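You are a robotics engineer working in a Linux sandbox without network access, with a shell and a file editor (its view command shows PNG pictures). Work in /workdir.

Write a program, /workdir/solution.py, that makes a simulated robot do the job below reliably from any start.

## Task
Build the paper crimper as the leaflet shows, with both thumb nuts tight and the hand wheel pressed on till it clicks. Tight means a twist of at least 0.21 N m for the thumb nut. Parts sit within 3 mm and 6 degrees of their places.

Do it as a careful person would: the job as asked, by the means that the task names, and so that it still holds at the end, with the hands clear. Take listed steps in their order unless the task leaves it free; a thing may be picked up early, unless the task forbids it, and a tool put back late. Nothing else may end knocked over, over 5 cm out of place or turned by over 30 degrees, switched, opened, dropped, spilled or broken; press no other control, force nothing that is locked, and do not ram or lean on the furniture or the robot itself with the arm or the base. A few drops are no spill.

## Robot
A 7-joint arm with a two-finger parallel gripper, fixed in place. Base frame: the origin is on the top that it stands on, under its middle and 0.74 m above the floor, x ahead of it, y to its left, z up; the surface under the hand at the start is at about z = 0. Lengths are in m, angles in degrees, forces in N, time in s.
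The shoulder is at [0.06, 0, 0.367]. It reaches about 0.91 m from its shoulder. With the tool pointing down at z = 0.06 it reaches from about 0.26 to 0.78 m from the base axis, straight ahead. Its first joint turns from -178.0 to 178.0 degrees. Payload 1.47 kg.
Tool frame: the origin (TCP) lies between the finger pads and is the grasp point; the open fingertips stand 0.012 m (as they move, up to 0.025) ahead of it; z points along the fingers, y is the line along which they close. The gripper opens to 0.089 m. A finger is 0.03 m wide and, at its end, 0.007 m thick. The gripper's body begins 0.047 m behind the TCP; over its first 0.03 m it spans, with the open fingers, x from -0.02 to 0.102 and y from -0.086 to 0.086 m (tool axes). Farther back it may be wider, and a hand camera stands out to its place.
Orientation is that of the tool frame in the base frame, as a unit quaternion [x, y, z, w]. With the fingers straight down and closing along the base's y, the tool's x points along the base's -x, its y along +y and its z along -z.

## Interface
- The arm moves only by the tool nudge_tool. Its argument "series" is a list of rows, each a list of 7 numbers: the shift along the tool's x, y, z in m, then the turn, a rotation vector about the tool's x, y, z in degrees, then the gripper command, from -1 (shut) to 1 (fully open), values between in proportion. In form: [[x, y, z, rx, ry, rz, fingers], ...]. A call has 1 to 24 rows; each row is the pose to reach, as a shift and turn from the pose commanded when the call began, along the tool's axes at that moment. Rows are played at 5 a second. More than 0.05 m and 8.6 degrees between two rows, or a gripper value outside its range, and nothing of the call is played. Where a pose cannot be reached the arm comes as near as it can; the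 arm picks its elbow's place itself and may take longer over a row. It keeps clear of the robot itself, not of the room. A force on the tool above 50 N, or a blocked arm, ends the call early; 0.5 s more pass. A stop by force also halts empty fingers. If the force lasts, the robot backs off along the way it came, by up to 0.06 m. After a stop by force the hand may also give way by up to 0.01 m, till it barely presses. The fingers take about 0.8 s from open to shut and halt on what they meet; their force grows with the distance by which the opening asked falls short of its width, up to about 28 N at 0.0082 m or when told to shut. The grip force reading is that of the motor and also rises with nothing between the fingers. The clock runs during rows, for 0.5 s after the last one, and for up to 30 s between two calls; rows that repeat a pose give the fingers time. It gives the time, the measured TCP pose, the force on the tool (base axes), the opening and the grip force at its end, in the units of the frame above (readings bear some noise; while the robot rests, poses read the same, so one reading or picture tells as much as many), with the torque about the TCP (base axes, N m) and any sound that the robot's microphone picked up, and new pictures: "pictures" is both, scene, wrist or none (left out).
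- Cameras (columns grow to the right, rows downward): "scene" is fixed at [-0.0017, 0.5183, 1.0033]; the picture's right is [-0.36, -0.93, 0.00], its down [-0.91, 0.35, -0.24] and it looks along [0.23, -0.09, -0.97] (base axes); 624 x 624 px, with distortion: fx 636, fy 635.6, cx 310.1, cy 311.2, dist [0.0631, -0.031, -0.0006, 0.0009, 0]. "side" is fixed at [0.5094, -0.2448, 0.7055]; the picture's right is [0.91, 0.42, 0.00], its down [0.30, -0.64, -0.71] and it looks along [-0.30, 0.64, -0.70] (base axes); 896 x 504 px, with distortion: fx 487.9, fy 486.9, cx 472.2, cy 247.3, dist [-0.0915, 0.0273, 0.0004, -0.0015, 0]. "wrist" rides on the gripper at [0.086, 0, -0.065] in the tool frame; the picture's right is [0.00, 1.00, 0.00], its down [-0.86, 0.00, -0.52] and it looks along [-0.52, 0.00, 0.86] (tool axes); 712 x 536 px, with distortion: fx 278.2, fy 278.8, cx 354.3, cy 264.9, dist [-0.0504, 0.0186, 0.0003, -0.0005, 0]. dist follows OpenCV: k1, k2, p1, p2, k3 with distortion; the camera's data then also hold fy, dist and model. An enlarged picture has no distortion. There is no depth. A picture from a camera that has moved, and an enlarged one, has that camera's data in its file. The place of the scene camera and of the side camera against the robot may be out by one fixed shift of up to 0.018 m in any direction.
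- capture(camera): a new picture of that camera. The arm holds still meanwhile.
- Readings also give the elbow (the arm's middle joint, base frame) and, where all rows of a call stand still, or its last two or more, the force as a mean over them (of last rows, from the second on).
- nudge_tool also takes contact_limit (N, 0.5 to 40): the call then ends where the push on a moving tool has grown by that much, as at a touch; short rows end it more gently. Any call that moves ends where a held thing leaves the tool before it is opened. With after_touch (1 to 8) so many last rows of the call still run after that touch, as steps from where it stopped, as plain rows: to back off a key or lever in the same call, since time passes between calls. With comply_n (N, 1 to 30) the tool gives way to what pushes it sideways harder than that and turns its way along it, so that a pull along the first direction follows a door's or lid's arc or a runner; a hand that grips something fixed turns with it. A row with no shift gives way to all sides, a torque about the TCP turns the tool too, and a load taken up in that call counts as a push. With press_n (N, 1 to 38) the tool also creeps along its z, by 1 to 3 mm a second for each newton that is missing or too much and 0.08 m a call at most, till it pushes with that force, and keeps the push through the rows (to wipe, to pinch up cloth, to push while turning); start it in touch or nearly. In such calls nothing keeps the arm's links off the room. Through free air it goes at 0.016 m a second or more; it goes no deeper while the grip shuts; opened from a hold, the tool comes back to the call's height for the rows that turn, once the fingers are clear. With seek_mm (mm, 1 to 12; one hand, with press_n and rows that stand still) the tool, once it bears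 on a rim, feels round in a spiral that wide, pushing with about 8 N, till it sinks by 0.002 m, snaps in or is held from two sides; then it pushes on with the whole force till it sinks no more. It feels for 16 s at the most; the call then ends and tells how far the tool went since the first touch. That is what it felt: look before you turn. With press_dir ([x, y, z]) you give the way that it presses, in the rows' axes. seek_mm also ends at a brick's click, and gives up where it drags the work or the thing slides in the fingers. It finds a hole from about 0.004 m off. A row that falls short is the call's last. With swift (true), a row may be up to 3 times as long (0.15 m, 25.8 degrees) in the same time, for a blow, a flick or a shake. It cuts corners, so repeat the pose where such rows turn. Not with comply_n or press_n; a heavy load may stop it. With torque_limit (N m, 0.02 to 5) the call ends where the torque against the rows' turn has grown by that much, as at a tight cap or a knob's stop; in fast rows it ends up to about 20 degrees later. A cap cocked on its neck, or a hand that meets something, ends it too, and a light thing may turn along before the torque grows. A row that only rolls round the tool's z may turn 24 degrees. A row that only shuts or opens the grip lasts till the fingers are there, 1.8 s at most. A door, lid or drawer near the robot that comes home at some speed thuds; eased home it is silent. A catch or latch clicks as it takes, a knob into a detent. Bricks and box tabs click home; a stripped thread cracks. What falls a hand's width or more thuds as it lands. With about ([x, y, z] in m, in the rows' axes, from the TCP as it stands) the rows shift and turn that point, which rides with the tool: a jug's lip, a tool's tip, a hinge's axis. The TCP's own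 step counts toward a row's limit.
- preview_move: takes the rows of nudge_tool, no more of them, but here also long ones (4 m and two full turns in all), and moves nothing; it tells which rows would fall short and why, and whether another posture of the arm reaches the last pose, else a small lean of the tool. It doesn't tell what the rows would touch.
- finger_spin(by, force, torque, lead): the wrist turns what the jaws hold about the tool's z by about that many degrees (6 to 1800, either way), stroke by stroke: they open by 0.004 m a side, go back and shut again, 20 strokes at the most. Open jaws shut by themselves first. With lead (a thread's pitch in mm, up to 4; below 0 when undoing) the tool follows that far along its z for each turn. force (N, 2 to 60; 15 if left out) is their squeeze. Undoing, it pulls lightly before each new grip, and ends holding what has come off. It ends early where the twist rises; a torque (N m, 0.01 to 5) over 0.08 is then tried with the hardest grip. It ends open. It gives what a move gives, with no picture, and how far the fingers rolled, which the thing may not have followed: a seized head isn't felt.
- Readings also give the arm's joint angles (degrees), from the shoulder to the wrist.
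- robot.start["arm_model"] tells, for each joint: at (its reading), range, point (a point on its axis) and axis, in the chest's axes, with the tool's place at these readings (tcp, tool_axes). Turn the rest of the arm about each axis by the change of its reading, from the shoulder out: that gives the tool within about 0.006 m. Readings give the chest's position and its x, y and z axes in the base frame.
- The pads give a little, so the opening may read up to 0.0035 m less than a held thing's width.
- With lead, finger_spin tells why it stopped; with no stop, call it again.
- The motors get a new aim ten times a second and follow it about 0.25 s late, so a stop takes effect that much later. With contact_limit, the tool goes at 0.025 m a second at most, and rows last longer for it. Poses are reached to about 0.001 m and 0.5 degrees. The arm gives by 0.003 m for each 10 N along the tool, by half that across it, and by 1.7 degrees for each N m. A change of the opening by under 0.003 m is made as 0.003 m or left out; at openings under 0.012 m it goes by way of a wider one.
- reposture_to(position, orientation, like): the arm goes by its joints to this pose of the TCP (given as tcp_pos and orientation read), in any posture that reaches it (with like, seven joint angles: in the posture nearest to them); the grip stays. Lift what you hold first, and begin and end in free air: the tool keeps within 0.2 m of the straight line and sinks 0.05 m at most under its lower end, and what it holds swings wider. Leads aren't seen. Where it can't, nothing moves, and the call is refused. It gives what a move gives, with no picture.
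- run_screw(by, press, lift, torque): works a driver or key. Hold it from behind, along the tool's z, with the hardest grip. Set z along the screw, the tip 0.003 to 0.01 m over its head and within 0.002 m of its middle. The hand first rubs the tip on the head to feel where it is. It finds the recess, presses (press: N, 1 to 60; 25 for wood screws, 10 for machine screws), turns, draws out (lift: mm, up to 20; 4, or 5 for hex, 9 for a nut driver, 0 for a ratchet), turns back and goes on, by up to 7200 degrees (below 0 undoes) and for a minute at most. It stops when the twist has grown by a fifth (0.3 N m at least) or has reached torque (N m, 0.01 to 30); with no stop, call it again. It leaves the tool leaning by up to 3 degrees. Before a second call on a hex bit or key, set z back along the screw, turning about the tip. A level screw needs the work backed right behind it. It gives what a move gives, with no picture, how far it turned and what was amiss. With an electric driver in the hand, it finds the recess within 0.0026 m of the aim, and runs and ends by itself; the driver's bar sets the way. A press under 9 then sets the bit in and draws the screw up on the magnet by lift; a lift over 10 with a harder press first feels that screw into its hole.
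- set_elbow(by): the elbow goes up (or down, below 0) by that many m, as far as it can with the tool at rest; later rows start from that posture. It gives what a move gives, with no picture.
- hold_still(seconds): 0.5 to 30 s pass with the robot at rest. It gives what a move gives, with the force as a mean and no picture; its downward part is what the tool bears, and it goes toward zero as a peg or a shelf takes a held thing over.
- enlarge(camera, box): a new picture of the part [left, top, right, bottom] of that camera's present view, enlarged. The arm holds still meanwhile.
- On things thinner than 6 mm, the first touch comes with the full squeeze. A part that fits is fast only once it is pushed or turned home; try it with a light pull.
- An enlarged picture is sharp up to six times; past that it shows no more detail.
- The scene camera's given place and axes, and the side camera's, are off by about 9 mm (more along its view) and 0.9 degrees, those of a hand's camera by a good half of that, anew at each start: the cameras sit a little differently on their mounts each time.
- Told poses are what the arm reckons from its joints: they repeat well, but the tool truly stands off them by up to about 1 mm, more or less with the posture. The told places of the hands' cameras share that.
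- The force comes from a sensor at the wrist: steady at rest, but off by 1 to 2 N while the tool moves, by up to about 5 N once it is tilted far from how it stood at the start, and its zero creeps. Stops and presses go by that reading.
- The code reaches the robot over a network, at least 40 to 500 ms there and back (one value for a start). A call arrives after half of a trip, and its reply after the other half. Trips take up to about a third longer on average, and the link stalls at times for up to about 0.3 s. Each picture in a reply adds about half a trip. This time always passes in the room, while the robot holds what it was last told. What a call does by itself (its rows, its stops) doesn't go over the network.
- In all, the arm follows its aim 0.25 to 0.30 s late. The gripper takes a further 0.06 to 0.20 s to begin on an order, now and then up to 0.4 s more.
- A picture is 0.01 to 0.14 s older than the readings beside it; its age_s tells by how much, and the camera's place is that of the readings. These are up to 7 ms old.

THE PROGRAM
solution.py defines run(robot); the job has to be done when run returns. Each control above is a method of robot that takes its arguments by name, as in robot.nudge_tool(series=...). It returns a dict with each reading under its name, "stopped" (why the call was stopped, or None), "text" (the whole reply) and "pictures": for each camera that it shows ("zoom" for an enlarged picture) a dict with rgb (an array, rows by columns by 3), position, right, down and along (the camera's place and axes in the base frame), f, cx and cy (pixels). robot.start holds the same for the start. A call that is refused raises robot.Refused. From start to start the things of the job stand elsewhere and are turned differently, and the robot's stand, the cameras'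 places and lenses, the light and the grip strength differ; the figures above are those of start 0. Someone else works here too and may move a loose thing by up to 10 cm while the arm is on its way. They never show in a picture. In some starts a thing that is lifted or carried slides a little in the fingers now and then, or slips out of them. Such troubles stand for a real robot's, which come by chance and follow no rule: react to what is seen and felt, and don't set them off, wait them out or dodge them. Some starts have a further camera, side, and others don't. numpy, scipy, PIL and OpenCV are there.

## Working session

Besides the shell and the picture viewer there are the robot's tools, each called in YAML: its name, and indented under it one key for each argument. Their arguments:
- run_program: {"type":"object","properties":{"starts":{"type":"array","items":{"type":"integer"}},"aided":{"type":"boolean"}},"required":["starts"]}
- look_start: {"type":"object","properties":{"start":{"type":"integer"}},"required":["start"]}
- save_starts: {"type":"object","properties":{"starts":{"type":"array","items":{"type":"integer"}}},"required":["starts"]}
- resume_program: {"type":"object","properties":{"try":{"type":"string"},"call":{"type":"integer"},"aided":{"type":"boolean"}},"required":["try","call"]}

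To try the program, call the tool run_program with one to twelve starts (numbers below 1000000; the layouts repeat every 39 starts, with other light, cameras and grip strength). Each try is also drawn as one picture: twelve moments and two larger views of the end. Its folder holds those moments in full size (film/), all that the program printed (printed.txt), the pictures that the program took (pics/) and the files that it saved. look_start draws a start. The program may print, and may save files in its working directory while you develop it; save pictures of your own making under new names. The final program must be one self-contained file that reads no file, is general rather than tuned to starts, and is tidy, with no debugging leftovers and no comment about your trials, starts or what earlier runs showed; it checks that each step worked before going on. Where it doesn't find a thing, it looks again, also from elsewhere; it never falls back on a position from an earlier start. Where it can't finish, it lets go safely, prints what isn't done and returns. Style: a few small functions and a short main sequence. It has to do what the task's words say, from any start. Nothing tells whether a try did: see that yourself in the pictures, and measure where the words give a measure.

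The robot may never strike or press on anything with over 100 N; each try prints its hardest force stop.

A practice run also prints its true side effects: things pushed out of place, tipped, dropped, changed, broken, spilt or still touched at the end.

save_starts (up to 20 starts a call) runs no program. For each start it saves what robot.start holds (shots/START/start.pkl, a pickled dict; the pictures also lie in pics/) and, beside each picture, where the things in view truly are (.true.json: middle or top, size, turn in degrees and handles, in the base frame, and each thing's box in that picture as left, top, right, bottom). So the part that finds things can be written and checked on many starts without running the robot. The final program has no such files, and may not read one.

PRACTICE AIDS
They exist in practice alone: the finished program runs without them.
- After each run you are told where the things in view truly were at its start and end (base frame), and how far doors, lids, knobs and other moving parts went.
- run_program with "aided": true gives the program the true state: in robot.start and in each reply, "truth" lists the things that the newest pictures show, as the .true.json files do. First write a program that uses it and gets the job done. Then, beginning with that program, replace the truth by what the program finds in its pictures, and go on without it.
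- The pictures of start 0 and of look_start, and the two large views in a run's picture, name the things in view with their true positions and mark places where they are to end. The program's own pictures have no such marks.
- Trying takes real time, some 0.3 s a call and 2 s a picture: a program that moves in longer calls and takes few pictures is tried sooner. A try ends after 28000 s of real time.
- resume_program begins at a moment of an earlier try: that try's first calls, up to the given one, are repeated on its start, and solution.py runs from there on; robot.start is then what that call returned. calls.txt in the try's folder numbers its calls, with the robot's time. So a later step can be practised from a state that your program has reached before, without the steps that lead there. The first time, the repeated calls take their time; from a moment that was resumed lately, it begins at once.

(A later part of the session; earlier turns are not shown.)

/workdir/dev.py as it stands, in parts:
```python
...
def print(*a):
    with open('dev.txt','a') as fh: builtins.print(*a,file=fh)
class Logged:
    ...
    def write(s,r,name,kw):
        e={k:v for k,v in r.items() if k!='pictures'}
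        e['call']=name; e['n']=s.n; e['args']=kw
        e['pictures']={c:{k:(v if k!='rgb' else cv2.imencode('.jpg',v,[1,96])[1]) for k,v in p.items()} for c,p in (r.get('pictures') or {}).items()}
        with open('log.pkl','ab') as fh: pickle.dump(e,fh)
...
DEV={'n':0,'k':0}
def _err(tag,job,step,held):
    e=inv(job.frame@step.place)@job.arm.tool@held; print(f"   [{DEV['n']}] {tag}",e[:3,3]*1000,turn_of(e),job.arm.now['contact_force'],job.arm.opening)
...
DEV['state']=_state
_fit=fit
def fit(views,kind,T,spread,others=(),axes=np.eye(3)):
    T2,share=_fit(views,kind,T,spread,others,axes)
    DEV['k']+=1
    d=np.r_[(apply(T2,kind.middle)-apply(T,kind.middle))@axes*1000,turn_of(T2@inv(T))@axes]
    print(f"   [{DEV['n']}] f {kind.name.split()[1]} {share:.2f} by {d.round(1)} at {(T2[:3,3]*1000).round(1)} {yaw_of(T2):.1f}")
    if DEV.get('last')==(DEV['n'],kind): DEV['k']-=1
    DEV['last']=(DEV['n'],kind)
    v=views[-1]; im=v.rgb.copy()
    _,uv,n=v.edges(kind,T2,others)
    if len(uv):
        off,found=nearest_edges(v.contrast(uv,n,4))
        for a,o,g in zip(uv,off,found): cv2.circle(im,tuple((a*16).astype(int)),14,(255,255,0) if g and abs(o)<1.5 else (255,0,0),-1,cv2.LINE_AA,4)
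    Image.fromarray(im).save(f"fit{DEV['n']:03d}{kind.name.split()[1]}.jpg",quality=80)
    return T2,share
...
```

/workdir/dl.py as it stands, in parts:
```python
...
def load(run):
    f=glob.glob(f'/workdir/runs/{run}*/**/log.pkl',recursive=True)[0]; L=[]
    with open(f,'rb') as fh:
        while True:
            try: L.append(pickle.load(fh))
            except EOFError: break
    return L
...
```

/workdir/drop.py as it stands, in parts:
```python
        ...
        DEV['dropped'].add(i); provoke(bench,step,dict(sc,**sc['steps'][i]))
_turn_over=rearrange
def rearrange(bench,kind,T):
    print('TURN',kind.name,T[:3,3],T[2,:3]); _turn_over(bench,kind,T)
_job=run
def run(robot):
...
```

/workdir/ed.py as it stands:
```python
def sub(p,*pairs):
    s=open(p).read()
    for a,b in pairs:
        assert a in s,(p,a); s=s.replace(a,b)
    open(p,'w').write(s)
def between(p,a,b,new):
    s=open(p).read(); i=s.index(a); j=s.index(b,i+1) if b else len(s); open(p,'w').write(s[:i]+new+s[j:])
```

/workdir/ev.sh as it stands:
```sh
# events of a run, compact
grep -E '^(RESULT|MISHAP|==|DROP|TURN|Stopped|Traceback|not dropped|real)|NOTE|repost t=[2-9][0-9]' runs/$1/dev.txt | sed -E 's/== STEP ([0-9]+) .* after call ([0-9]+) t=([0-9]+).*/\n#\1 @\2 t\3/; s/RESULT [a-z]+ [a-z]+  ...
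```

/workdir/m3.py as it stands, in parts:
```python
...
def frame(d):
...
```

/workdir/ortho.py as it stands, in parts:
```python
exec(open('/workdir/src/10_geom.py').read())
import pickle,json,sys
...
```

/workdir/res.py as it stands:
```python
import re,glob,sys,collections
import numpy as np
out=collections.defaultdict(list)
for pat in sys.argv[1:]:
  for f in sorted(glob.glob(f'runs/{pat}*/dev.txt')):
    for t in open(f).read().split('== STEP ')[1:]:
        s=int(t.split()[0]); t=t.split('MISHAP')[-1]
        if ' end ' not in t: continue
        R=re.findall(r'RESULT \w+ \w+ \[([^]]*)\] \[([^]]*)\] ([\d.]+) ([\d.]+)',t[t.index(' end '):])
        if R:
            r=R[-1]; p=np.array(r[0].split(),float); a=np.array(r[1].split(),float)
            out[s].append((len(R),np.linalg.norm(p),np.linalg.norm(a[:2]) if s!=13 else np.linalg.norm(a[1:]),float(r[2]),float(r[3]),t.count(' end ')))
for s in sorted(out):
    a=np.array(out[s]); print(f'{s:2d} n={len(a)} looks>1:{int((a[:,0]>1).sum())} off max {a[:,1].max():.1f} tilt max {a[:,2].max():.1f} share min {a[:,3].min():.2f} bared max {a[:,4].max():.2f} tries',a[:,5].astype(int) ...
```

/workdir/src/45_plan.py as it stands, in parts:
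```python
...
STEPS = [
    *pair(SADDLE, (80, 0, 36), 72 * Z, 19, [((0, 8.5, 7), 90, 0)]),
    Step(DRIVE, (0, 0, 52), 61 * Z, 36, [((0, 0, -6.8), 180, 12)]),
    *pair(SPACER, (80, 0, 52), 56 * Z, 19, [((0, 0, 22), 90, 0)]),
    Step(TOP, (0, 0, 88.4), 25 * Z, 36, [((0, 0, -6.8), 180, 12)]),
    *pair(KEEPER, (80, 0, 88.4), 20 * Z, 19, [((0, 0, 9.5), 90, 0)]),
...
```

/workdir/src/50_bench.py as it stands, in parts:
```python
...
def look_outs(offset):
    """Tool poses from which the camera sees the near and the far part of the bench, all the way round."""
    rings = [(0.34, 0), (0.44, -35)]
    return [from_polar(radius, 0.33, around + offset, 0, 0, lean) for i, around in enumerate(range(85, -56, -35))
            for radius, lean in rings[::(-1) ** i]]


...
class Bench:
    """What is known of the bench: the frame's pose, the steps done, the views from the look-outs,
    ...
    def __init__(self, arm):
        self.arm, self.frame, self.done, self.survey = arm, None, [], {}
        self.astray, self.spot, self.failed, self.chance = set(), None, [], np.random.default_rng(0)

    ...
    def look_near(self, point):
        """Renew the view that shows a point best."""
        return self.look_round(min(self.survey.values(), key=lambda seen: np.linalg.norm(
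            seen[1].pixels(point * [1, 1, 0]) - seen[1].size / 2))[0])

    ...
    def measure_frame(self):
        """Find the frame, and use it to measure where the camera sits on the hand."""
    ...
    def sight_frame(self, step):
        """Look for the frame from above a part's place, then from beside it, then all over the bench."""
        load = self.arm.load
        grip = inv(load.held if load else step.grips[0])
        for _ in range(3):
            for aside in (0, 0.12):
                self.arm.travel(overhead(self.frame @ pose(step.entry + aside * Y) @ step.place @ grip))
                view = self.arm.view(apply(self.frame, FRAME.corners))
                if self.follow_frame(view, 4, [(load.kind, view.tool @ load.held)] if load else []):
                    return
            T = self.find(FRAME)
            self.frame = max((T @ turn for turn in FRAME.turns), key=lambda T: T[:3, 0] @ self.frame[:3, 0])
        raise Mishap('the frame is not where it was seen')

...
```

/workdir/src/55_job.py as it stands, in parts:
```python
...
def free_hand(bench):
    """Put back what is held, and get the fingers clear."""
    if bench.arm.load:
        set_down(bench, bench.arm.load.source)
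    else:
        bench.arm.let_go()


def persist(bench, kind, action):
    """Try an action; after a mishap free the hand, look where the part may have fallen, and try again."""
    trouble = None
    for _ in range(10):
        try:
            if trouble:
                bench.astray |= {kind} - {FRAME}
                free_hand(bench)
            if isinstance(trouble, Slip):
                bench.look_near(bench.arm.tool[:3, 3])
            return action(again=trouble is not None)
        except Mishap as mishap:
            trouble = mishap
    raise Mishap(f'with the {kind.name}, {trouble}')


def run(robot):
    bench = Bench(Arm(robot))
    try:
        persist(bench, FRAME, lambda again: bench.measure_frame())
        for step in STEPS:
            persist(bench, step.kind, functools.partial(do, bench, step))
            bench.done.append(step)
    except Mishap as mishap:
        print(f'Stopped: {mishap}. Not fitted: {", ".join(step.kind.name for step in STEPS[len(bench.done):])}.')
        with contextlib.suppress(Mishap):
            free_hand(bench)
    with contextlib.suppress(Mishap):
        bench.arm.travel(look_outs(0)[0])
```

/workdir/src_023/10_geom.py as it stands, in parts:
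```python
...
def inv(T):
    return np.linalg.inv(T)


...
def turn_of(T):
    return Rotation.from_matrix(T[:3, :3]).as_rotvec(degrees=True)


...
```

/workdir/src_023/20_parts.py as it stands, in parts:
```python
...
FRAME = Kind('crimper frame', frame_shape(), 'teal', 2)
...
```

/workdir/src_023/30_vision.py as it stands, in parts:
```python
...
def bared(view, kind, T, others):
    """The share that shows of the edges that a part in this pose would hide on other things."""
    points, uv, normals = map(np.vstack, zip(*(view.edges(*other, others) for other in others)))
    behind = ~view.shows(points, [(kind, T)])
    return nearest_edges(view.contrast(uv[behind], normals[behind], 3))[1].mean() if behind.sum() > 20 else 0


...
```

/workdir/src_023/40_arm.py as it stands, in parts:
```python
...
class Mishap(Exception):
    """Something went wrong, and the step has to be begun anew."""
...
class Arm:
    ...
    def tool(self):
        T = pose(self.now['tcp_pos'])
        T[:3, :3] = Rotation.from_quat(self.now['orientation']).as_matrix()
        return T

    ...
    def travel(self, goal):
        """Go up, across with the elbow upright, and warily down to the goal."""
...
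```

```bash
cd /workdir; python - <<'E'
from ed import *
sub('src/50_bench.py',
("grip = inv(load.held if load else step.grips[0])","grip = inv(load.held) if load else step.grips[0]"))
between('src/55_job.py','def persist(',None,'''def persist(bench, kind, action):
    """Try an action; after a mishap, or a picture that makes no sense, free the hand,
    look where the part may have fallen, and try again."""
    trouble = None
    for _ in range(10):
        try:
            if trouble:
                bench.astray |= {kind} - {FRAME}
                free_hand(bench)
            if isinstance(trouble, Slip):
                bench.look_near(bench.arm.tool[:3, 3])
            return action(again=trouble is not None)
        except (Mishap, ValueError) as mishap:
            trouble = mishap
    raise Mishap(f'with the {kind.name}, {trouble}')


def run(robot):
    bench = Bench(Arm(robot))
    try:
        persist(bench, FRAME, lambda again: bench.measure_frame())
        for step in STEPS:
            persist(bench, step.kind, functools.partial(do, bench, step))
            bench.done.append(step)
    except Mishap as mishap:
        print(f'Stopped: {mishap}. Not fitted: {", ".join(step.kind.name for step in STEPS[len(bench.done):])}.')
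        with contextlib.suppress(Mishap):
            free_hand(bench)
    with contextlib.suppress(Mishap):
        bench.arm.travel(look_outs(0)[0])
''')
s=open('src/10_geom.py').read()
open('src/10_geom.py','w').write('''"""Builds the paper crimper, part by part, in the order of its leaflet.

Parts are found and measured by fitting their shapes to the edges in the wrist camera's pictures.
Each is fetched, felt into its place and looked at there; after a mishap its step is begun anew.
"""
'''+s)
between('dev.py',"def _err(","_fit=fit",'''def _err(tag,held):
    job,step=DEV['bench'],DEV['step']
    e=inv(job.frame@step.place)@job.arm.tool@held; print(f"   [{DEV['n']}] {tag}",e[:3,3]*1000,turn_of(e),job.arm.now['contact_force'],job.arm.opening)
_short_of=short_of
def short_of(bench,step,held):
    import sys
    name=sys._getframe(1).f_code.co_name
    if name!='do': _err({'put_in':'end','tighten':'spin','press_on':'press'}[name],held)
    return _short_of(bench,step,held)
_persist=persist
def persist(bench,kind,action):
    DEV['bench']=bench
    if kind is not FRAME:
        DEV['step']=step=STEPS[len(bench.done)]
        print(f"== STEP {len(bench.done)} {step.kind.name} after call {DEV['n']} t={bench.arm.now['clock']}")
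        pickle.dump((bench.arm.camera.mount,bench.frame,len(bench.done)),open(f"state{len(bench.done)}.pkl",'wb'))
    def act(again):
        try: return action(again=again)
        except Mishap: raise
        except ValueError: print(traceback.format_exc()); raise
    return _persist(bench,kind,act)
def _mishap(self,text):
    Exception.__init__(self,text); print('MISHAP',text)
    if text.startswith('with the'): builtins.print('Stopped',text)
Mishap.__init__=_mishap
_calibrate=calibrate
def calibrate(camera,sightings):
    r=_calibrate(camera,sightings); print('calibration',r[1]); return r
_off_place=Bench.off_place
def off_place(self,step,view,*a):
    DEV['fits']=[]
    r=_off_place(self,step,view,*a)
    T,share=max(((T,s) for k,T,s in DEV['fits'] if k is step.kind),key=lambda x:x[1]); off=inv(self.frame@step.place)@T
    print('RESULT',step.kind.name,off[:3,3]*1000,turn_of(off),round(share,2),bared(view,step.kind,T,self.crimper))
    return r
Bench.off_place=off_place
_rearrange0=rearrange
def rearrange(bench,kind,T):
    print('TURN',kind.name,T[:3,3],T[2,:3]); _rearrange0(bench,kind,T)
DEV['fits']=[]
''')
sub('dev.py',("    DEV['k']+=1\n","    DEV['k']+=1; DEV['fits'].append((kind,T2,share))\n"))
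sub('drop.py',("""_turn_over=rearrange
def rearrange(bench,kind,T):
    print('TURN',kind.name,T[:3,3],T[2,:3]); _turn_over(bench,kind,T)
""",""))
sub('ev.sh',("/M:|DROP|NOTE|Trace|Stopped/","/M:|DROP|TURN|NOTE|Trace|Stopped/"))
E
cat src/*.py > final.py; python names.py final.py; grep -n "DEV\|print(" final.py; sh build.sh
```

```text
unused local genexpr d
unused local hand_shape inner
unused local hand_shape outer
unused local hand_shape low
unused local hand_shape high
unused local misses mount
unused local misses frame
unused local candidates layers
unused local play fingers
unused local look_outs rings
unused local sightings least
undefined set()
unused {'run'}
unused methods []
unused attrs set()
long []
1321:        print(f'Stopped: {mishap}. Not fitted: {", ".join(step.kind.name for step in STEPS[len(bench.done):])}.')
14
undefined set()
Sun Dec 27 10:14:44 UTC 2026
```

run_program:
  starts: [67,68,71,74,75,76,9008,9011,1234,50021]

```text
start 67: the program ran to its end; ended at 1251 s after 471 calls; force stops 0; side effects: none; picture: runs/024_start67/film.png
truly, at the start (base frame, m): crimper frame middle [0.264, 0.246, 0.065], turned -84.0 degrees; brass saddle middle [0.2, 0.53, 0.012], turned -90.0 degrees; brass saddle middle [0.27, 0.41, 0.012], turned -90.0 degrees; white spacer middle [0.27, 0.59, 0.022], turned -90.0 degrees; white spacer middle [0.27, 0.47, 0.022], turned -90.0 degrees; black keeper middle [0.2, 0.41, 0.013], turned -90.0 degrees; black keeper middle [0.2, 0.59, 0.013], turned -90.0 degrees; drive roller middle [0.207, -0.015, 0.022], turned 180.0 degrees; top roller middle [0.28, -0.005, 0.022], turned 180.0 degrees; feed table middle [0.389, 0.571, 0.022], turned 46.0 degrees; feed table middle [0.35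, 0.435, 0.022], turned -90.0 degrees; crimper bridge middle [0.366, 0.017, 0.018], turned -90.0 degrees; thumb nut middle [0.27, 0.53, 0.012], turned 180.0 degrees; thumb nut middle [0.2, 0.47, 0.012], turned 180.0 degrees; hand wheel middle [0.364, -0.114, 0.029], turned 180.0 degrees; bearing tray middle [0.28, 0.5, 0.006], turned -90.0 degrees
truly, at the end (base frame, m): crimper frame middle [0.263, 0.246, 0.065], turned -84.0 degrees; brass saddle middle [0.255, 0.326, 0.044], turned 96.0 degrees; brass saddle middle [0.272, 0.167, 0.044], turned -84.0 degrees; white spacer middle [0.255, 0.326, 0.07], turned 96.0 degrees; white spacer middle [0.273, 0.167, 0.07], turned -84.0 degrees; black keeper middle [0.255, 0.326, 0.098], turned 96.0 degrees; black keeper middle [0.272, 0.167, 0.098], turned -84.0 degrees; drive roller middle [0.265, 0.235, 0.052], turned -174.0 degrees; top roller middle [0.263, 0.246, 0.088], turned 6.0 degrees; feed table middle [0.218, 0.241, 0.074], turned -84.0 degrees; feed table middle [0.307, 0.251, 0.074], turned -84.0 degrees; crimper bridge middle [0.264, 0.247, 0.122], turned -84.0 degrees; thumb nut middle [0.252, 0.164, 0.123], turned 93.0 degrees; thumb nut middle [0.274, 0.328, 0.123], turned -85.0 degrees; hand wheel middle [0.276, 0.138, 0.052], turned -174.0 degrees; bearing tray middle [0.28, 0.5, 0.006], turned -90.0 degrees

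start 68: the program ran to its end; ended at 1300 s after 494 calls; force stops 0; side effects: none; picture: runs/024_start68/film.png
truly, at the start (base frame, m): crimper frame middle [0.247, 0.344, 0.065], turned -85.0 degrees; brass saddle middle [0.2, 0.63, 0.012], turned -90.0 degrees; brass saddle middle [0.27, 0.51, 0.012], turned -90.0 degrees; white spacer middle [0.27, 0.69, 0.022], turned -90.0 degrees; white spacer middle [0.27, 0.57, 0.022], turned -90.0 degrees; black keeper middle [0.2, 0.51, 0.013], turned -90.0 degrees; black keeper middle [0.2, 0.69, 0.013], turned -90.0 degrees; drive roller middle [0.201, 0.084, 0.022], turned 180.0 degrees; top roller middle [0.274, 0.095, 0.022], turned 180.0 degrees; feed table middle [0.423, 0.673, 0.017], turned 93.0 degrees; feed table middle [0.366, 0.552, 0.022], turned -13.0 degrees; crimper bridge middle [0.36, 0.117, 0.018], turned -90.0 degrees; thumb nut middle [0.27, 0.63, 0.012], turned 180.0 degrees; thumb nut middle [0.2, 0.57, 0.012], turned 180.0 degrees; hand wheel middle [0.358, -0.014, 0.029], turned 180.0 degrees; crimper leaflet middle [0.536, 0.346, 0.133], turned -90.0 degrees
truly, at the end (base frame, m): crimper frame middle [0.247, 0.344, 0.065], turned -85.0 degrees; brass saddle middle [0.254, 0.264, 0.044], turned -85.0 degrees; brass saddle middle [0.241, 0.424, 0.044], turned 95.0 degrees; white spacer middle [0.241, 0.424, 0.07], turned 95.0 degrees; white spacer middle [0.254, 0.263, 0.07], turned -85.0 degrees; black keeper middle [0.241, 0.424, 0.098], turned 95.0 degrees; black keeper middle [0.253, 0.264, 0.098], turned -85.0 degrees; drive roller middle [0.248, 0.333, 0.052], turned -175.0 degrees; top roller middle [0.247, 0.345, 0.088], turned -175.0 degrees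; feed table middle [0.203, 0.34, 0.074], turned -85.0 degrees; feed table middle [0.292, 0.347, 0.074], turned -85.0 degrees; crimper bridge middle [0.247, 0.344, 0.122], turned -86.0 degrees; thumb nut middle [0.261, 0.425, 0.123], turned -87.0 degrees; thumb nut middle [0.234, 0.262, 0.123], turned 68.0 degrees; hand wheel middle [0.256, 0.236, 0.052], turned -175.0 degrees

start 71: the program ran to its end; ended at 1194 s after 466 calls; force stops 0; side effects: none; picture: runs/024_start71/film.png
truly, at the start (base frame, m): crimper frame middle [0.235, 0.247, 0.065], turned -89.0 degrees; brass saddle middle [0.211, 0.535, 0.012], turned -91.0 degrees; brass saddle middle [0.278, 0.414, 0.012], turned -91.0 degrees; white spacer middle [0.282, 0.594, 0.022], turned -91.0 degrees; white spacer middle [0.279, 0.474, 0.022], turned -91.0 degrees; black keeper middle [0.208, 0.416, 0.013], turned -91.0 degrees; black keeper middle [0.212, 0.595, 0.013], turned -91.0 degrees; drive roller middle [0.199, -0.011, 0.022], turned 178.0 degrees; top roller middle [0.272, -0.003, 0.022], turned 178.0 degrees; feed table middle [0.361, 0.567, 0.022], turned -91.0 degrees; feed table middle [0.358, 0.437, 0.022], turned -91.0 degrees; crimper bridge middle [0.359, 0.016, 0.018], turned -92.0 degrees; thumb nut middle [0.281, 0.534, 0.012], turned 179.0 degrees; thumb nut middle [0.209, 0.476, 0.012], turned 179.0 degrees; hand wheel middle [0.352, -0.115, 0.029], turned 178.0 degrees; bearing tray middle [0.29, 0.504, 0.006], turned -91.0 degrees
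truly, at the end (base frame, m): crimper frame middle [0.235, 0.247, 0.065], turned -89.0 degrees; brass saddle middle [0.233, 0.327, 0.044], turned 91.0 degrees; brass saddle middle [0.237, 0.167, 0.044], turned -89.0 degrees; white spacer middle [0.234, 0.327, 0.07], turned 91.0 degrees; white spacer middle [0.237, 0.167, 0.07], turned -89.0 degrees; black keeper middle [0.234, 0.327, 0.098], turned 91.0 degrees; black keeper middle [0.237, 0.167, 0.098], turned -89.0 degrees; drive roller middle [0.236, 0.237, 0.052], turned -179.0 degrees; top roller middle [0.236, 0.248, 0.088], turned -179.0 degrees; feed table middle [0.191, 0.247, 0.074], turned 91.0 degrees; feed table middle [0.281, 0.248, 0.074], turned 91.0 degrees; crimper bridge middle [0.235, 0.246, 0.122], turned -89.0 degrees; thumb nut middle [0.254, 0.327, 0.123], turned -93.0 degrees; thumb nut middle [0.217, 0.167, 0.123], turned 78.0 degrees; hand wheel middle [0.237, 0.139, 0.052], turned -179.0 degrees; bearing tray middle [0.29, 0.504, 0.006], turned -91.0 degrees

start 74: the program ran to its end; ended at 1297 s after 520 calls; force stops 0; side effects: none; picture: runs/024_start74/film.png
truly, at the start (base frame, m): crimper frame middle [0.225, 0.303, 0.065], turned -89.0 degrees; brass saddle middle [0.2, 0.58, 0.012], turned -90.0 degrees; brass saddle middle [0.27, 0.46, 0.012], turned -90.0 degrees; white spacer middle [0.27, 0.64, 0.022], turned -90.0 degrees; white spacer middle [0.27, 0.52, 0.022], turned -90.0 degrees; black keeper middle [0.2, 0.46, 0.013], turned -90.0 degrees; black keeper middle [0.2, 0.64, 0.013], turned -90.0 degrees; drive roller middle [0.193, 0.028, 0.022], turned -179.0 degrees; top roller middle [0.266, 0.04, 0.022], turned -179.0 degrees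; feed table middle [0.439, 0.634, 0.017], turned -62.0 degrees; feed table middle [0.121, 0.582, 0.016], turned 75.0 degrees; crimper bridge middle [0.351, 0.064, 0.018], turned -89.0 degrees; thumb nut middle [0.27, 0.58, 0.012], turned -180.0 degrees; thumb nut middle [0.2, 0.52, 0.012], turned -180.0 degrees; hand wheel middle [0.352, -0.067, 0.029], turned -179.0 degrees
truly, at the end (base frame, m): crimper frame middle [0.225, 0.303, 0.065], turned -89.0 degrees; brass saddle middle [0.223, 0.383, 0.044], turned 91.0 degrees; brass saddle middle [0.227, 0.223, 0.044], turned -88.0 degrees; white spacer middle [0.227, 0.223, 0.07], turned -89.0 degrees; white spacer middle [0.223, 0.383, 0.07], turned 91.0 degrees; black keeper middle [0.223, 0.383, 0.098], turned 91.0 degrees; black keeper middle [0.227, 0.222, 0.098], turned -89.0 degrees; drive roller middle [0.226, 0.292, 0.052], turned -178.0 degrees; top roller middle [0.226, 0.304, 0.088], turned -179.0 degrees; feed table middle [0.18, 0.301, 0.074], turned 90.0 degrees; feed table middle [0.27, 0.304, 0.074], turned 91.0 degrees; crimper bridge middle [0.225, 0.303, 0.122], turned -89.0 degrees; thumb nut middle [0.207, 0.222, 0.123], turned 88.0 degrees; thumb nut middle [0.243, 0.383, 0.123], turned -91.0 degrees; hand wheel middle [0.228, 0.194, 0.052], turned -178.0 degrees; bearing tray middle [0.28, 0.55, 0.006], turned -90.0 degrees

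start 75: the program ran to its end; ended at 1319 s after 509 calls; force stops 0; side effects: none; picture: runs/024_start75/film.png
truly, at the start (base frame, m): crimper frame middle [0.246, 0.295, 0.065], turned -92.0 degrees; brass saddle middle [0.2, 0.58, 0.012], turned -90.0 degrees; brass saddle middle [0.27, 0.46, 0.012], turned -90.0 degrees; white spacer middle [0.27, 0.64, 0.022], turned -90.0 degrees; white spacer middle [0.27, 0.52, 0.022], turned -90.0 degrees; black keeper middle [0.2, 0.46, 0.013], turned -90.0 degrees; black keeper middle [0.2, 0.64, 0.013], turned -90.0 degrees; drive roller middle [0.201, 0.034, 0.022], turned 180.0 degrees; top roller middle [0.274, 0.045, 0.022], turned 180.0 degrees; feed table middle [0.35, 0.615, 0.022], turned -90.0 degrees; feed table middle [0.45, 0.598, 0.017], turned -171.0 degrees; crimper bridge middle [0.36, 0.067, 0.018], turned -90.0 degrees; thumb nut middle [0.27, 0.58, 0.012], turned 180.0 degrees; thumb nut middle [0.2, 0.52, 0.012], turned 180.0 degrees; hand wheel middle [0.358, -0.064, 0.029], turned 180.0 degrees; crimper leaflet middle [0.545, 0.325, 0.133], turned -87.0 degrees
truly, at the end (base frame, m): crimper frame middle [0.246, 0.295, 0.065], turned -92.0 degrees; brass saddle middle [0.249, 0.376, 0.044], turned 88.0 degrees; brass saddle middle [0.243, 0.216, 0.044], turned -92.0 degrees; white spacer middle [0.243, 0.216, 0.07], turned -92.0 degrees; white spacer middle [0.249, 0.376, 0.07], turned 88.0 degrees; black keeper middle [0.249, 0.375, 0.098], turned 88.0 degrees; black keeper middle [0.243, 0.216, 0.098], turned -92.0 degrees; drive roller middle [0.246, 0.285, 0.052], turned 178.0 degrees; top roller middle [0.246, 0.295, 0.088], turned 178.0 degrees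; feed table middle [0.29, 0.293, 0.074], turned -92.0 degrees; feed table middle [0.201, 0.298, 0.074], turned 88.0 degrees; crimper bridge middle [0.246, 0.296, 0.122], turned -92.0 degrees; thumb nut middle [0.222, 0.216, 0.123], turned 83.0 degrees; thumb nut middle [0.269, 0.374, 0.123], turned -116.0 degrees; hand wheel middle [0.242, 0.188, 0.052], turned 178.0 degrees; bearing tray middle [0.28, 0.55, 0.006], turned -90.0 degrees

start 76: the program ran to its end; ended at 1210 s after 486 calls; force stops 0; side effects: none; picture: runs/024_start76/film.png
truly, at the start (base frame, m): crimper frame middle [0.25, 0.282, 0.065], turned -89.0 degrees; brass saddle middle [0.192, 0.58, 0.012], turned -91.0 degrees; brass saddle middle [0.26, 0.459, 0.012], turned -91.0 degrees; white spacer middle [0.262, 0.639, 0.022], turned -91.0 degrees; white spacer middle [0.261, 0.519, 0.022], turned -91.0 degrees; black keeper middle [0.19, 0.46, 0.013], turned -91.0 degrees; black keeper middle [0.192, 0.64, 0.013], turned -91.0 degrees; drive roller middle [0.201, 0.034, 0.022], turned 180.0 degrees; top roller middle [0.274, 0.045, 0.022], turned 180.0 degrees; feed table middle [0.395, 0.631, 0.022], turned -114.0 degrees; feed table middle [0.384, 0.47, 0.022], turned -85.0 degrees; crimper bridge middle [0.36, 0.067, 0.018], turned -90.0 degrees; thumb nut middle [0.262, 0.579, 0.012], turned 179.0 degrees; thumb nut middle [0.191, 0.52, 0.012], turned 179.0 degrees; hand wheel middle [0.358, -0.064, 0.029], turned 180.0 degrees; bearing tray middle [0.271, 0.549, 0.006], turned -91.0 degrees
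truly, at the end (base frame, m): crimper frame middle [0.25, 0.282, 0.065], turned -89.0 degrees; brass saddle middle [0.249, 0.362, 0.044], turned 91.0 degrees; brass saddle middle [0.253, 0.202, 0.044], turned -89.0 degrees; white spacer middle [0.252, 0.202, 0.07], turned -89.0 degrees; white spacer middle [0.249, 0.362, 0.07], turned 91.0 degrees; black keeper middle [0.249, 0.362, 0.098], turned 91.0 degrees; black keeper middle [0.253, 0.202, 0.098], turned -89.0 degrees; drive roller middle [0.251, 0.271, 0.052], turned -178.0 degrees; top roller middle [0.251, 0.282, 0.088], turned -179.0 degrees; feed table middle [0.205, 0.281, 0.074], turned 91.0 degrees; feed table middle [0.295, 0.283, 0.074], turned -89.0 degrees; crimper bridge middle [0.25, 0.283, 0.122], turned -89.0 degrees; thumb nut middle [0.269, 0.362, 0.123], turned -93.0 degrees; thumb nut middle [0.232, 0.201, 0.123], turned 65.0 degrees; hand wheel middle [0.254, 0.174, 0.052], turned -178.0 degrees; bearing tray middle [0.271, 0.549, 0.006], turned -91.0 degrees

start 9008: the program ran to its end; ended at 1232 s after 501 calls; force stops 0; side effects: none; picture: runs/024_start9008/film.png
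truly, at the start (base frame, m): crimper frame middle [0.231, 0.344, 0.065], turned -98.0 degrees; brass saddle middle [0.2, 0.63, 0.012], turned -90.0 degrees; brass saddle middle [0.27, 0.51, 0.012], turned -90.0 degrees; white spacer middle [0.27, 0.69, 0.022], turned -90.0 degrees; white spacer middle [0.27, 0.57, 0.022], turned -90.0 degrees; black keeper middle [0.2, 0.51, 0.013], turned -90.0 degrees; black keeper middle [0.2, 0.69, 0.013], turned -90.0 degrees; drive roller middle [0.201, 0.084, 0.022], turned 180.0 degrees; top roller middle [0.274, 0.095, 0.022], turned 180.0 degrees; feed table middle [0.168, 0.783, 0.01], turned -178.0 degrees; feed table middle [0.424, 0.672, 0.019], turned -4.0 degrees; crimper bridge middle [0.36, 0.117, 0.018], turned -90.0 degrees; thumb nut middle [0.27, 0.63, 0.012], turned 180.0 degrees; thumb nut middle [0.2, 0.57, 0.012], turned 180.0 degrees; hand wheel middle [0.358, -0.014, 0.029], turned 180.0 degrees; crimper leaflet middle [0.56, 0.343, 0.133], turned -87.0 degrees
truly, at the end (base frame, m): crimper frame middle [0.231, 0.344, 0.065], turned -98.0 degrees; brass saddle middle [0.242, 0.424, 0.044], turned 82.0 degrees; brass saddle middle [0.219, 0.265, 0.044], turned 82.0 degrees; white spacer middle [0.242, 0.424, 0.07], turned 82.0 degrees; white spacer middle [0.219, 0.265, 0.07], turned -98.0 degrees; black keeper middle [0.242, 0.423, 0.098], turned 82.0 degrees; black keeper middle [0.22, 0.265, 0.098], turned -98.0 degrees; drive roller middle [0.229, 0.334, 0.052], turned 172.0 degrees; top roller middle [0.231, 0.343, 0.088], turned 172.0 degrees; feed table middle [0.276, 0.338, 0.074], turned -98.0 degrees; feed table middle [0.186, 0.35, 0.074], turned -98.0 degrees; crimper bridge middle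 [0.232, 0.345, 0.122], turned -98.0 degrees; thumb nut middle [0.199, 0.268, 0.123], turned 174.0 degrees; thumb nut middle [0.262, 0.421, 0.123], turned -120.0 degrees; hand wheel middle [0.215, 0.237, 0.052], turned 172.0 degrees

start 9011: the program ran to its end; ended at 1480 s after 564 calls; force stops 0; side effects: none; picture: runs/024_start9011/film.png
truly, at the start (base frame, m): crimper frame middle [0.245, 0.334, 0.065], turned -94.0 degrees; brass saddle middle [0.2, 0.628, 0.012], turned -90.0 degrees; brass saddle middle [0.269, 0.507, 0.012], turned -90.0 degrees; white spacer middle [0.27, 0.687, 0.022], turned -90.0 degrees; white spacer middle [0.269, 0.567, 0.022], turned -90.0 degrees; black keeper middle [0.199, 0.508, 0.013], turned -90.0 degrees; black keeper middle [0.2, 0.688, 0.013], turned -90.0 degrees; drive roller middle [0.201, 0.084, 0.022], turned 180.0 degrees; top roller middle [0.274, 0.095, 0.022], turned 180.0 degrees; feed table middle [0.184, 0.766, 0.017], turned 104.0 degrees; feed table middle [0.348, 0.504, 0.022], turned -108.0 degrees; crimper bridge middle [0.36, 0.117, 0.018], turned -90.0 degrees; thumb nut middle [0.27, 0.627, 0.012], turned 180.0 degrees; thumb nut middle [0.199, 0.568, 0.012], turned 180.0 degrees; hand wheel middle [0.358, -0.014, 0.029], turned 180.0 degrees
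truly, at the end (base frame, m): crimper frame middle [0.245, 0.334, 0.065], turned -94.0 degrees; brass saddle middle [0.24, 0.255, 0.044], turned -93.0 degrees; brass saddle middle [0.25, 0.415, 0.044], turned 86.0 degrees; white spacer middle [0.25, 0.415, 0.07], turned 86.0 degrees; white spacer middle [0.24, 0.255, 0.07], turned -93.0 degrees; black keeper middle [0.24, 0.255, 0.098], turned -93.0 degrees; black keeper middle [0.25, 0.414, 0.098], turned 86.0 degrees; drive roller middle [0.245, 0.323, 0.052], turned 177.0 degrees; top roller middle [0.245, 0.334, 0.088], turned 177.0 degrees; feed table middle [0.2, 0.337, 0.074], turned -94.0 degrees; feed table middle [0.29, 0.332, 0.074], turned 86.0 degrees; crimper bridge middle [0.244, 0.333, 0.122], turned -94.0 degrees; thumb nut middle [0.27, 0.413, 0.123], turned -98.0 degrees; thumb nut middle [0.22, 0.256, 0.123], turned 58.0 degrees; hand wheel middle [0.239, 0.226, 0.052], turned 177.0 degrees

start 1234: the program ran to its end; ended at 1234 s after 457 calls; force stops 0; side effects: none; picture: runs/024_start1234/film.png
truly, at the start (base frame, m): crimper frame middle [0.258, 0.296, 0.065], turned -86.0 degrees; brass saddle middle [0.2, 0.58, 0.012], turned -90.0 degrees; brass saddle middle [0.27, 0.46, 0.012], turned -90.0 degrees; white spacer middle [0.27, 0.64, 0.022], turned -90.0 degrees; white spacer middle [0.27, 0.52, 0.022], turned -90.0 degrees; black keeper middle [0.2, 0.46, 0.013], turned -90.0 degrees; black keeper middle [0.2, 0.64, 0.013], turned -90.0 degrees; drive roller middle [0.192, 0.025, 0.022], turned -179.0 degrees; top roller middle [0.265, 0.037, 0.022], turned -179.0 degrees; feed table middle [0.365, 0.572, 0.022], turned -171.0 degrees; feed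 table middle [0.39, 0.377, 0.017], turned -77.0 degrees; crimper bridge middle [0.35, 0.061, 0.018], turned -89.0 degrees; thumb nut middle [0.27, 0.58, 0.012], turned 180.0 degrees; thumb nut middle [0.2, 0.52, 0.012], turned 180.0 degrees; hand wheel middle [0.351, -0.07, 0.029], turned -179.0 degrees; crimper leaflet middle [0.551, 0.297, 0.133], turned -89.0 degrees
truly, at the end (base frame, m): crimper frame middle [0.258, 0.296, 0.065], turned -86.0 degrees; brass saddle middle [0.252, 0.377, 0.044], turned 94.0 degrees; brass saddle middle [0.264, 0.216, 0.044], turned -86.0 degrees; white spacer middle [0.264, 0.216, 0.07], turned -86.0 degrees; white spacer middle [0.252, 0.377, 0.07], turned 94.0 degrees; black keeper middle [0.252, 0.377, 0.098], turned 94.0 degrees; black keeper middle [0.264, 0.217, 0.098], turned -86.0 degrees; drive roller middle [0.259, 0.285, 0.052], turned -176.0 degrees; top roller middle [0.258, 0.296, 0.088], turned -176.0 degrees; feed table middle [0.213, 0.293, 0.074], turned 94.0 degrees; feed table middle [0.302, 0.3, 0.074], turned -86.0 degrees; crimper bridge middle [0.259, 0.297, 0.122], turned -86.0 degrees; thumb nut middle [0.243, 0.215, 0.123], turned 90.0 degrees; thumb nut middle [0.272, 0.378, 0.123], turned -112.0 degrees; hand wheel middle [0.266, 0.188, 0.052], turned -176.0 degrees; bearing tray middle [0.28, 0.55, 0.006], turned -90.0 degrees

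start 50021: the program ran to its end; ended at 1426 s after 482 calls; force stops 0; side effects: none; picture: runs/024_start50021/film.png
truly, at the start (base frame, m): crimper frame middle [0.24, 0.35, 0.065], turned -92.0 degrees; brass saddle middle [0.2, 0.63, 0.012], turned -90.0 degrees; brass saddle middle [0.27, 0.51, 0.012], turned -90.0 degrees; white spacer middle [0.27, 0.69, 0.022], turned -90.0 degrees; white spacer middle [0.27, 0.57, 0.022], turned -90.0 degrees; black keeper middle [0.2, 0.51, 0.013], turned -90.0 degrees; black keeper middle [0.2, 0.69, 0.013], turned -90.0 degrees; drive roller middle [0.205, 0.093, 0.022], turned 179.0 degrees; top roller middle [0.279, 0.103, 0.022], turned 179.0 degrees; feed table middle [0.431, 0.661, 0.017], turned -112.0 degrees; feed table middle [0.397, 0.515, 0.022], turned 90.0 degrees; crimper bridge middle [0.365, 0.123, 0.018], turned -91.0 degrees; thumb nut middle [0.27, 0.63, 0.012], turned 180.0 degrees; thumb nut middle [0.2, 0.57, 0.012], turned 180.0 degrees; hand wheel middle [0.361, -0.007, 0.029], turned 179.0 degrees; bearing tray middle [0.28, 0.6, 0.006], turned -90.0 degrees
truly, at the end (base frame, m): crimper frame middle [0.24, 0.35, 0.065], turned -92.0 degrees; brass saddle middle [0.243, 0.43, 0.044], turned 88.0 degrees; brass saddle middle [0.238, 0.27, 0.044], turned -92.0 degrees; white spacer middle [0.243, 0.43, 0.07], turned 88.0 degrees; white spacer middle [0.238, 0.27, 0.07], turned -92.0 degrees; black keeper middle [0.243, 0.43, 0.098], turned 88.0 degrees; black keeper middle [0.238, 0.27, 0.098], turned -92.0 degrees; drive roller middle [0.24, 0.34, 0.052], turned 178.0 degrees; top roller middle [0.24, 0.35, 0.088], turned 178.0 degrees; feed table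 middle [0.196, 0.351, 0.074], turned 88.0 degrees; feed table middle [0.285, 0.349, 0.074], turned 89.0 degrees; crimper bridge middle [0.241, 0.35, 0.122], turned -92.0 degrees; thumb nut middle [0.218, 0.271, 0.123], turned 79.0 degrees; thumb nut middle [0.263, 0.429, 0.123], turned -115.0 degrees; hand wheel middle [0.237, 0.242, 0.052], turned 178.0 degrees
```

```bash
cd /workdir; python res.py 024; for d in runs/024_*; do echo "$d twist:$(grep -c 'rose to the torque' $d/dev.txt) snap:$(grep -c 'heard: snap' $d/dev.txt)"; sh ev.sh $(basename $d) "" 500 | grep -v '^#13.*snap|R[^|]*|real'; done
```

```text
 0 n=10 looks>1:0 off max 0.8 tilt max 0.5 share min 0.83 bared max 0.00 tries [1 7 1 1 1 1 2 1 1 1]
 1 n=10 looks>1:0 off max 0.6 tilt max 0.3 share min 0.97 bared max 0.00 tries [1 1 1 2 1 1 1 1 1 1]
 2 n=10 looks>1:0 off max 1.3 tilt max 0.5 share min 0.75 bared max 0.72 tries [1 1 1 1 1 1 1 1 1 1]
 3 n=10 looks>1:0 off max 1.1 tilt max 0.3 share min 0.96 bared max 0.52 tries [1 1 1 2 1 3 1 1 1 3]
 4 n=10 looks>1:0 off max 1.0 tilt max 0.5 share min 0.94 bared max 0.67 tries [1 2 1 1 1 1 1 1 1 1]
 5 n=10 looks>1:0 off max 0.9 tilt max 0.4 share min 0.83 bared max 0.68 tries [1 1 1 1 1 1 1 1 1 1]
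 6 n=10 looks>1:0 off max 0.7 tilt max 0.3 share min 0.93 bared max 0.50 tries [1 2 4 2 1 6 2 1 1 2]
 7 n=10 looks>1:0 off max 1.5 tilt max 0.5 share min 0.87 bared max 0.43 tries [1 2 1 1 3 1 3 6 6 3]
 8 n=10 looks>1:0 off max 0.9 tilt max 1.0 share min 0.84 bared max 0.21 tries [1 1 1 1 1 1 1 1 1 1]
 9 n=10 looks>1:0 off max 1.0 tilt max 1.0 share min 0.84 bared max 0.28 tries [1 1 1 1 1 1 1 1 1 1]
10 n=10 looks>1:0 off max 1.3 tilt max 0.6 share min 0.89 bared max 0.17 tries [1 1 1 2 1 1 2 1 1 2]
11 n=10 looks>1:0 off max 1.6 tilt max 0.6 share min 0.94 bared max 0.28 tries [1 1 2 1 2 2 1 1 1 2]
12 n=10 looks>1:0 off max 1.2 tilt max 0.4 share min 0.97 bared max 0.20 tries [1 1 1 1 1 1 1 1 1 1]
13 n=10 looks>1:0 off max 2.0 tilt max 0.4 share min 0.95 bared max 0.15 tries [1 1 1 1 1 1 1 1 1 1]
runs/024_start1234 twist:2 snap:1
runs/024_start50021 twist:2 snap:1
runs/024_start67 twist:2 snap:1
runs/024_start68 twist:2 snap:1
#9 @309 t611|M:is not where it was seen|R[-2.69 -1.37 4.19]0.27,0.91|R[-0.23 -0.38 0.28]0.95,0.21
runs/024_start71 twist:2 snap:1
runs/024_start74 twist:2 snap:1
#7 @267 t505|M:is not where it was seen|R[ 5.97 -1.85 21.16]0.6,0.86|M:is not where it was seen|R[ 5.59 -1.89 20.83]0.66,0.89|R[ 0.36 -0.39 -0.77]0.87,0.24
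runs/024_start75 twist:2 snap:1
|#0 @46 t76|M:is not where it was seen|R[-0.09 -4.36 71.02]0.44,0.93|R[-0. -0.46 -0.25]0.94,0
runs/024_start76 twist:2 snap:1
runs/024_start9008 twist:2 snap:1
|#0 @46 t69|M:is not where it was seen|R[ 3.89 -1.21 -0.09]0.46,1.0|R[-0.08 -0.39 -0.35]1.0,0
runs/024_start9011 twist:2 snap:1
M:is nowhere to be seen
```

```bash
cd /workdir; sed -n '1,/== STEP 0/p' runs/024_start9011/dev.txt | awk '{k=$1; if(k!=p&&p!="")print l; p=k; l=$0}END{print l}' | cut -c1-130 | head -60; ls runs/024_start9011/fit0[0-9][0-9]frame.jpg | head -40 | xargs -n1 basename | tr '\n' ' '
```

```text
   [31] repost t=16.9 [ 48. -25.   1. 141.   1.  65.  -1.] [ 0.8 -0.5  0.1]
   [34] f frame 0.52 by [-0.1  0.  -0.3  0.   0.1 -0. ] at [237.  334.3  -1. ] 87.4
   [35] f frame 0.41 by [-0. -0. -0. -0.  0. -0.] at [304.  146.3   1.2] -0.3
   [36] f frame 0.26 by [-4.7 -2.3  0.2 -0.   0.  -1. ] at [372.5 149.3   1.5] 0.6
   [40] f frame 0.29 by [ 0. -0.  0.  0.  0.  0.] at [262.5 306.9   1.1] 89.8
   [41] f frame 0.30 by [-0.1 -2.8 -0.2  0.  -0.   0. ] at [338.2 124.8  -0.4] 89.7
   [42] f frame 0.23 by [-0. -0. -0.  0. -0.  0.] at [ 354.2 -179.     1.2] -0.6
   [43] repost t=9.3 [ 83. -25.   2. 141.   1.  64.  -1.] [ 0.9  0.3 -0.3]
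   [46] f frame 0.53 by [ 0.2 -0.1 -0.3  0.1  0.  -0. ] at [239.5 326.5  -0.2] 86.0
   [47] f frame 0.30 by [ 0.1 -0.  -0.1 -0.   0.1 -0.1] at [270.8 147.3  -0.3] -0.3
   [48] f frame 0.22 by [-1.2  0.1 -0.2 -0.  -0.   1.3] at [356.  148.1   0.6] 0.9
   [52] f frame 0.32 by [-0.1 -0.   0.1  0.  -0.   0. ] at [ 371.2 -165.7    1.2] -89.0
   [53] f frame 0.32 by [-0.1  0.2 -0.2  0.  -0.  -0. ] at [290.8 293.5   0.5] -0.7
   [54] f frame 0.29 by [ 0.  -0.1  0.1  0.   0.   0. ] at [319.4 102.    1.2] -0.4
   [55] repost t=10.0 [ 99. -26.   3. 141.   1.  64.  -1.] [ 0.4 -0.6  0.1]
   [85] repost t=16.5 [ 99. -26.   2. 141.   1.  64.  -1.] [-0.3  0.6  0.5]
   [88] f frame 0.44 by [ 0.4  0.7 -0.8  0.1 -0.  -0.9] at [234.8 328.9  -2.9] 85.9
   [89] f frame 0.21 by [ 0.2 -0.  -0.1 -0.  -0.  -0. ] at [206.7 401.1   0.9] 111.8
   [90] f frame 0.26 by [-1.8  0.7 -0.3 -0.1  0.  -0.4] at [218.7 171.5   0. ] -95.6
   [91] repost t=10.0 [-20. -25.  -0. 141.  -0.  65.   0.] [ 0.  -0.3  0.5]
   [94] f frame 0.29 by [ 0.  -0.   0.1 -0.   0.   0. ] at [341.4  44.4   1.4] 89.8
   [95] f frame 0.31 by [ 0.  0. -0.  0. -0.  0.] at [290.9 293.4   0.4] -0.8
   [96] f frame 0.15 by [ 0.5 -0.7 -0.2  0.   0.   0.3] at [449.3  69.9   0.7] 91.7
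   [100] f frame 0.22 by [ 1.  -0.4 -0.   0.   0.1 -0.4] at [463.7 116.2   1. ] 87.9
   [101] f frame 0.19 by [ 0.   0.8 -0.1 -0.   0.   0.5] at [403.6  49.1   0.6] -84.6
   [102] f frame 0.25 by [ 0.1 -0.2  0.   0.1 -0.  -0. ] at [244.2 228.2   1.1] -89.9
   [103] repost t=9.4 [ 58. -27.  31. 153.  36.  18. -26.] [-0.  -0.2  0.5]
   [106] f frame 0.37 by [ 0.  -0.   0.1 -0.1  0.   0. ] at [220.8 379.8   1.5] 89.9
   [107] f frame 0.45 by [ 0.  -1.7 -0.  -0.   0.   0. ] at [ 51.2 484.6   2.3] 180.0
   [108] f frame 0.36 by [ 0.   0.   0.2 -0.  -0.   0. ] at [144.8 373.1   2. ] 89.9
MISHAP it is nowhere to be seen
   [115] f frame 0.50 by [-0.1  0.  -0.2  0.   0.1  0. ] at [236.9 334.6  -0.6] 87.4
   [116] f frame 0.39 by [ 0. -0. -0. -0.  0.  0.] at [303.7 146.6   0.6] -0.3
   [117] f frame 0.26 by [-1.6  0.5 -0.1 -0.   0.   2.4] at [396.8 149.3   0.5] 2.0
   [121] f frame 0.65 by [-0.3  0.2 -0.6  0.  -0.1 -0. ] at [241.2 333.   -3.7] 86.4
   [122] repost t=9.2 [ 61.   2.  11. 131. -13.  58. 138.] [-0.   0.1 -0.5]
   [124] f frame 0.80 by [  6.    7.7 -10.5   0.2  -0.   -0.2] at [247.3 340.9 -14.2] 86.2
   [127] f frame 0.80 by [-5.9  1.8 -6.1  0.3  0.3 -0.4] at [235.  335.1  -9.8] 86.0
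   [130] f frame 0.76 by [  1.5  -2.6 -10.3  -0.1   0.7  -0.1] at [242.  330.3 -13.9] 86.3
   [133] f frame 0.83 by [12.8 -2.3 -8.1 -0.6  0.7 -0.3] at [253.2 330.1 -11.7] 86.2
calibration 2.6968917567491504
== STEP 0 brass saddle after call 133 t=223.5
fit034frame.jpg fit035frame.jpg fit036frame.jpg fit040frame.jpg fit041frame.jpg fit042frame.jpg fit046frame.jpg fit047frame.jpg fit048frame.jpg fit052frame.jpg fit053frame.jpg fit054frame.jpg fit088frame.jpg fit089frame.jpg fit090frame.jpg fit094frame.jpg fit095frame.jpg fit096frame.jpg 
```

```bash
cd /workdir; cat mont.py; d=runs/024_start9011; python mont.py pics/m1.png 2 712 $d/fit034frame.jpg $d/fit046frame.jpg $d/fit121frame.jpg $d/fit124frame.jpg; for d in runs/02[134]_*; do echo -n "$(basename $d) "; sed -n '1,/== STEP 0/p' $d/dev.txt | grep ' f frame' | awk '{k=$1; if(k!=p&&p!="")printf "%s ", l; p=k; l=$4}END{print l}' | cut -c1-100; done
```

```text
import sys
from PIL import Image, ImageDraw
out=sys.argv[1]; cols=int(sys.argv[2]); w=int(sys.argv[3]); fs=sys.argv[4:]
ims=[Image.open(f).convert('RGB') for f in fs]
h=int(w*ims[0].height/ims[0].width)
W=Image.new('RGB',(cols*w,h*((len(ims)+cols-1)//cols)))
for i,m in enumerate(ims):
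    s=min(w/m.width,h/m.height); m=m.resize((int(m.width*s),int(m.height*s)),Image.LANCZOS)
    ImageDraw.Draw(m).text((3,3),fs[i].split('/')[-1],fill=(255,255,0))
    W.paste(m,(i%cols*w,i//cols*h))
W.save(out)
021_start42 0.78 0.76 0.86 0.80 0.82
021_start43 0.38 0.84 0.78 0.88 0.83 0.82
021_start46 0.81 0.79 0.82 0.76 0.83
021_start51 0.87 0.80 0.87 0.82 0.84
021_start52 0.54 0.33 0.77 0.81 0.86 0.86 0.84
021_start55 0.73 0.78 0.77 0.80 0.77
021_start56 0.77 0.82 0.87 0.82 0.82
021_start57 0.84 0.83 0.87 0.88 0.87
021_start58 0.79 0.81 0.86 0.81 0.81
021_start59 
021_start60 0.90 0.83 0.86 0.84 0.87
021_start62 0.84 0.83 0.83 0.86 0.84
023_start42 0.80 0.76 0.84 0.75 0.81
023_start51 0.86 0.80 0.87 0.81 0.84
023_start52 0.57 0.41 0.29 0.51 0.28 0.29 0.90 0.80 0.86 0.84 0.85
023_start58 0.79 0.81 0.86 0.84 0.82
023_start59 0.86 0.82 0.86 0.84 0.85
023_start62 0.85 0.84 0.84 0.86 0.83
023_start63 0.76 0.79 0.84 0.84 0.82
023_start64 0.87 0.75 0.82 0.80 0.84
023_start65 0.43 0.29 0.23 0.87 0.81 0.87 0.82 0.82
023_start66 0.80 0.80 0.83 0.82 0.80
024_start1234 0.88 0.81 0.81 0.78 0.85
024_start50021 0.84 0.83 0.86 0.85 0.80
024_start67 0.81 0.84 0.87 0.87 0.84
024_start68 0.83 0.82 0.88 0.85 0.84
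024_start71 0.86 0.81 0.88 0.78 0.82
024_start74 0.78 0.82 0.86 0.85 0.82
024_start75 0.84 0.82 0.86 0.84 0.82
024_start76 0.34 0.28 0.29 0.83 0.79 0.84 0.76 0.81
024_start9008 0.78 0.79 0.82 0.84 0.84
024_start9011 0.52 0.41 0.26 0.29 0.30 0.23 0.53 0.30 0.22 0.32 0.32 0.29 0.44 0.21 0.26 0.29 0.31 0.15 0.22 0.19 
```

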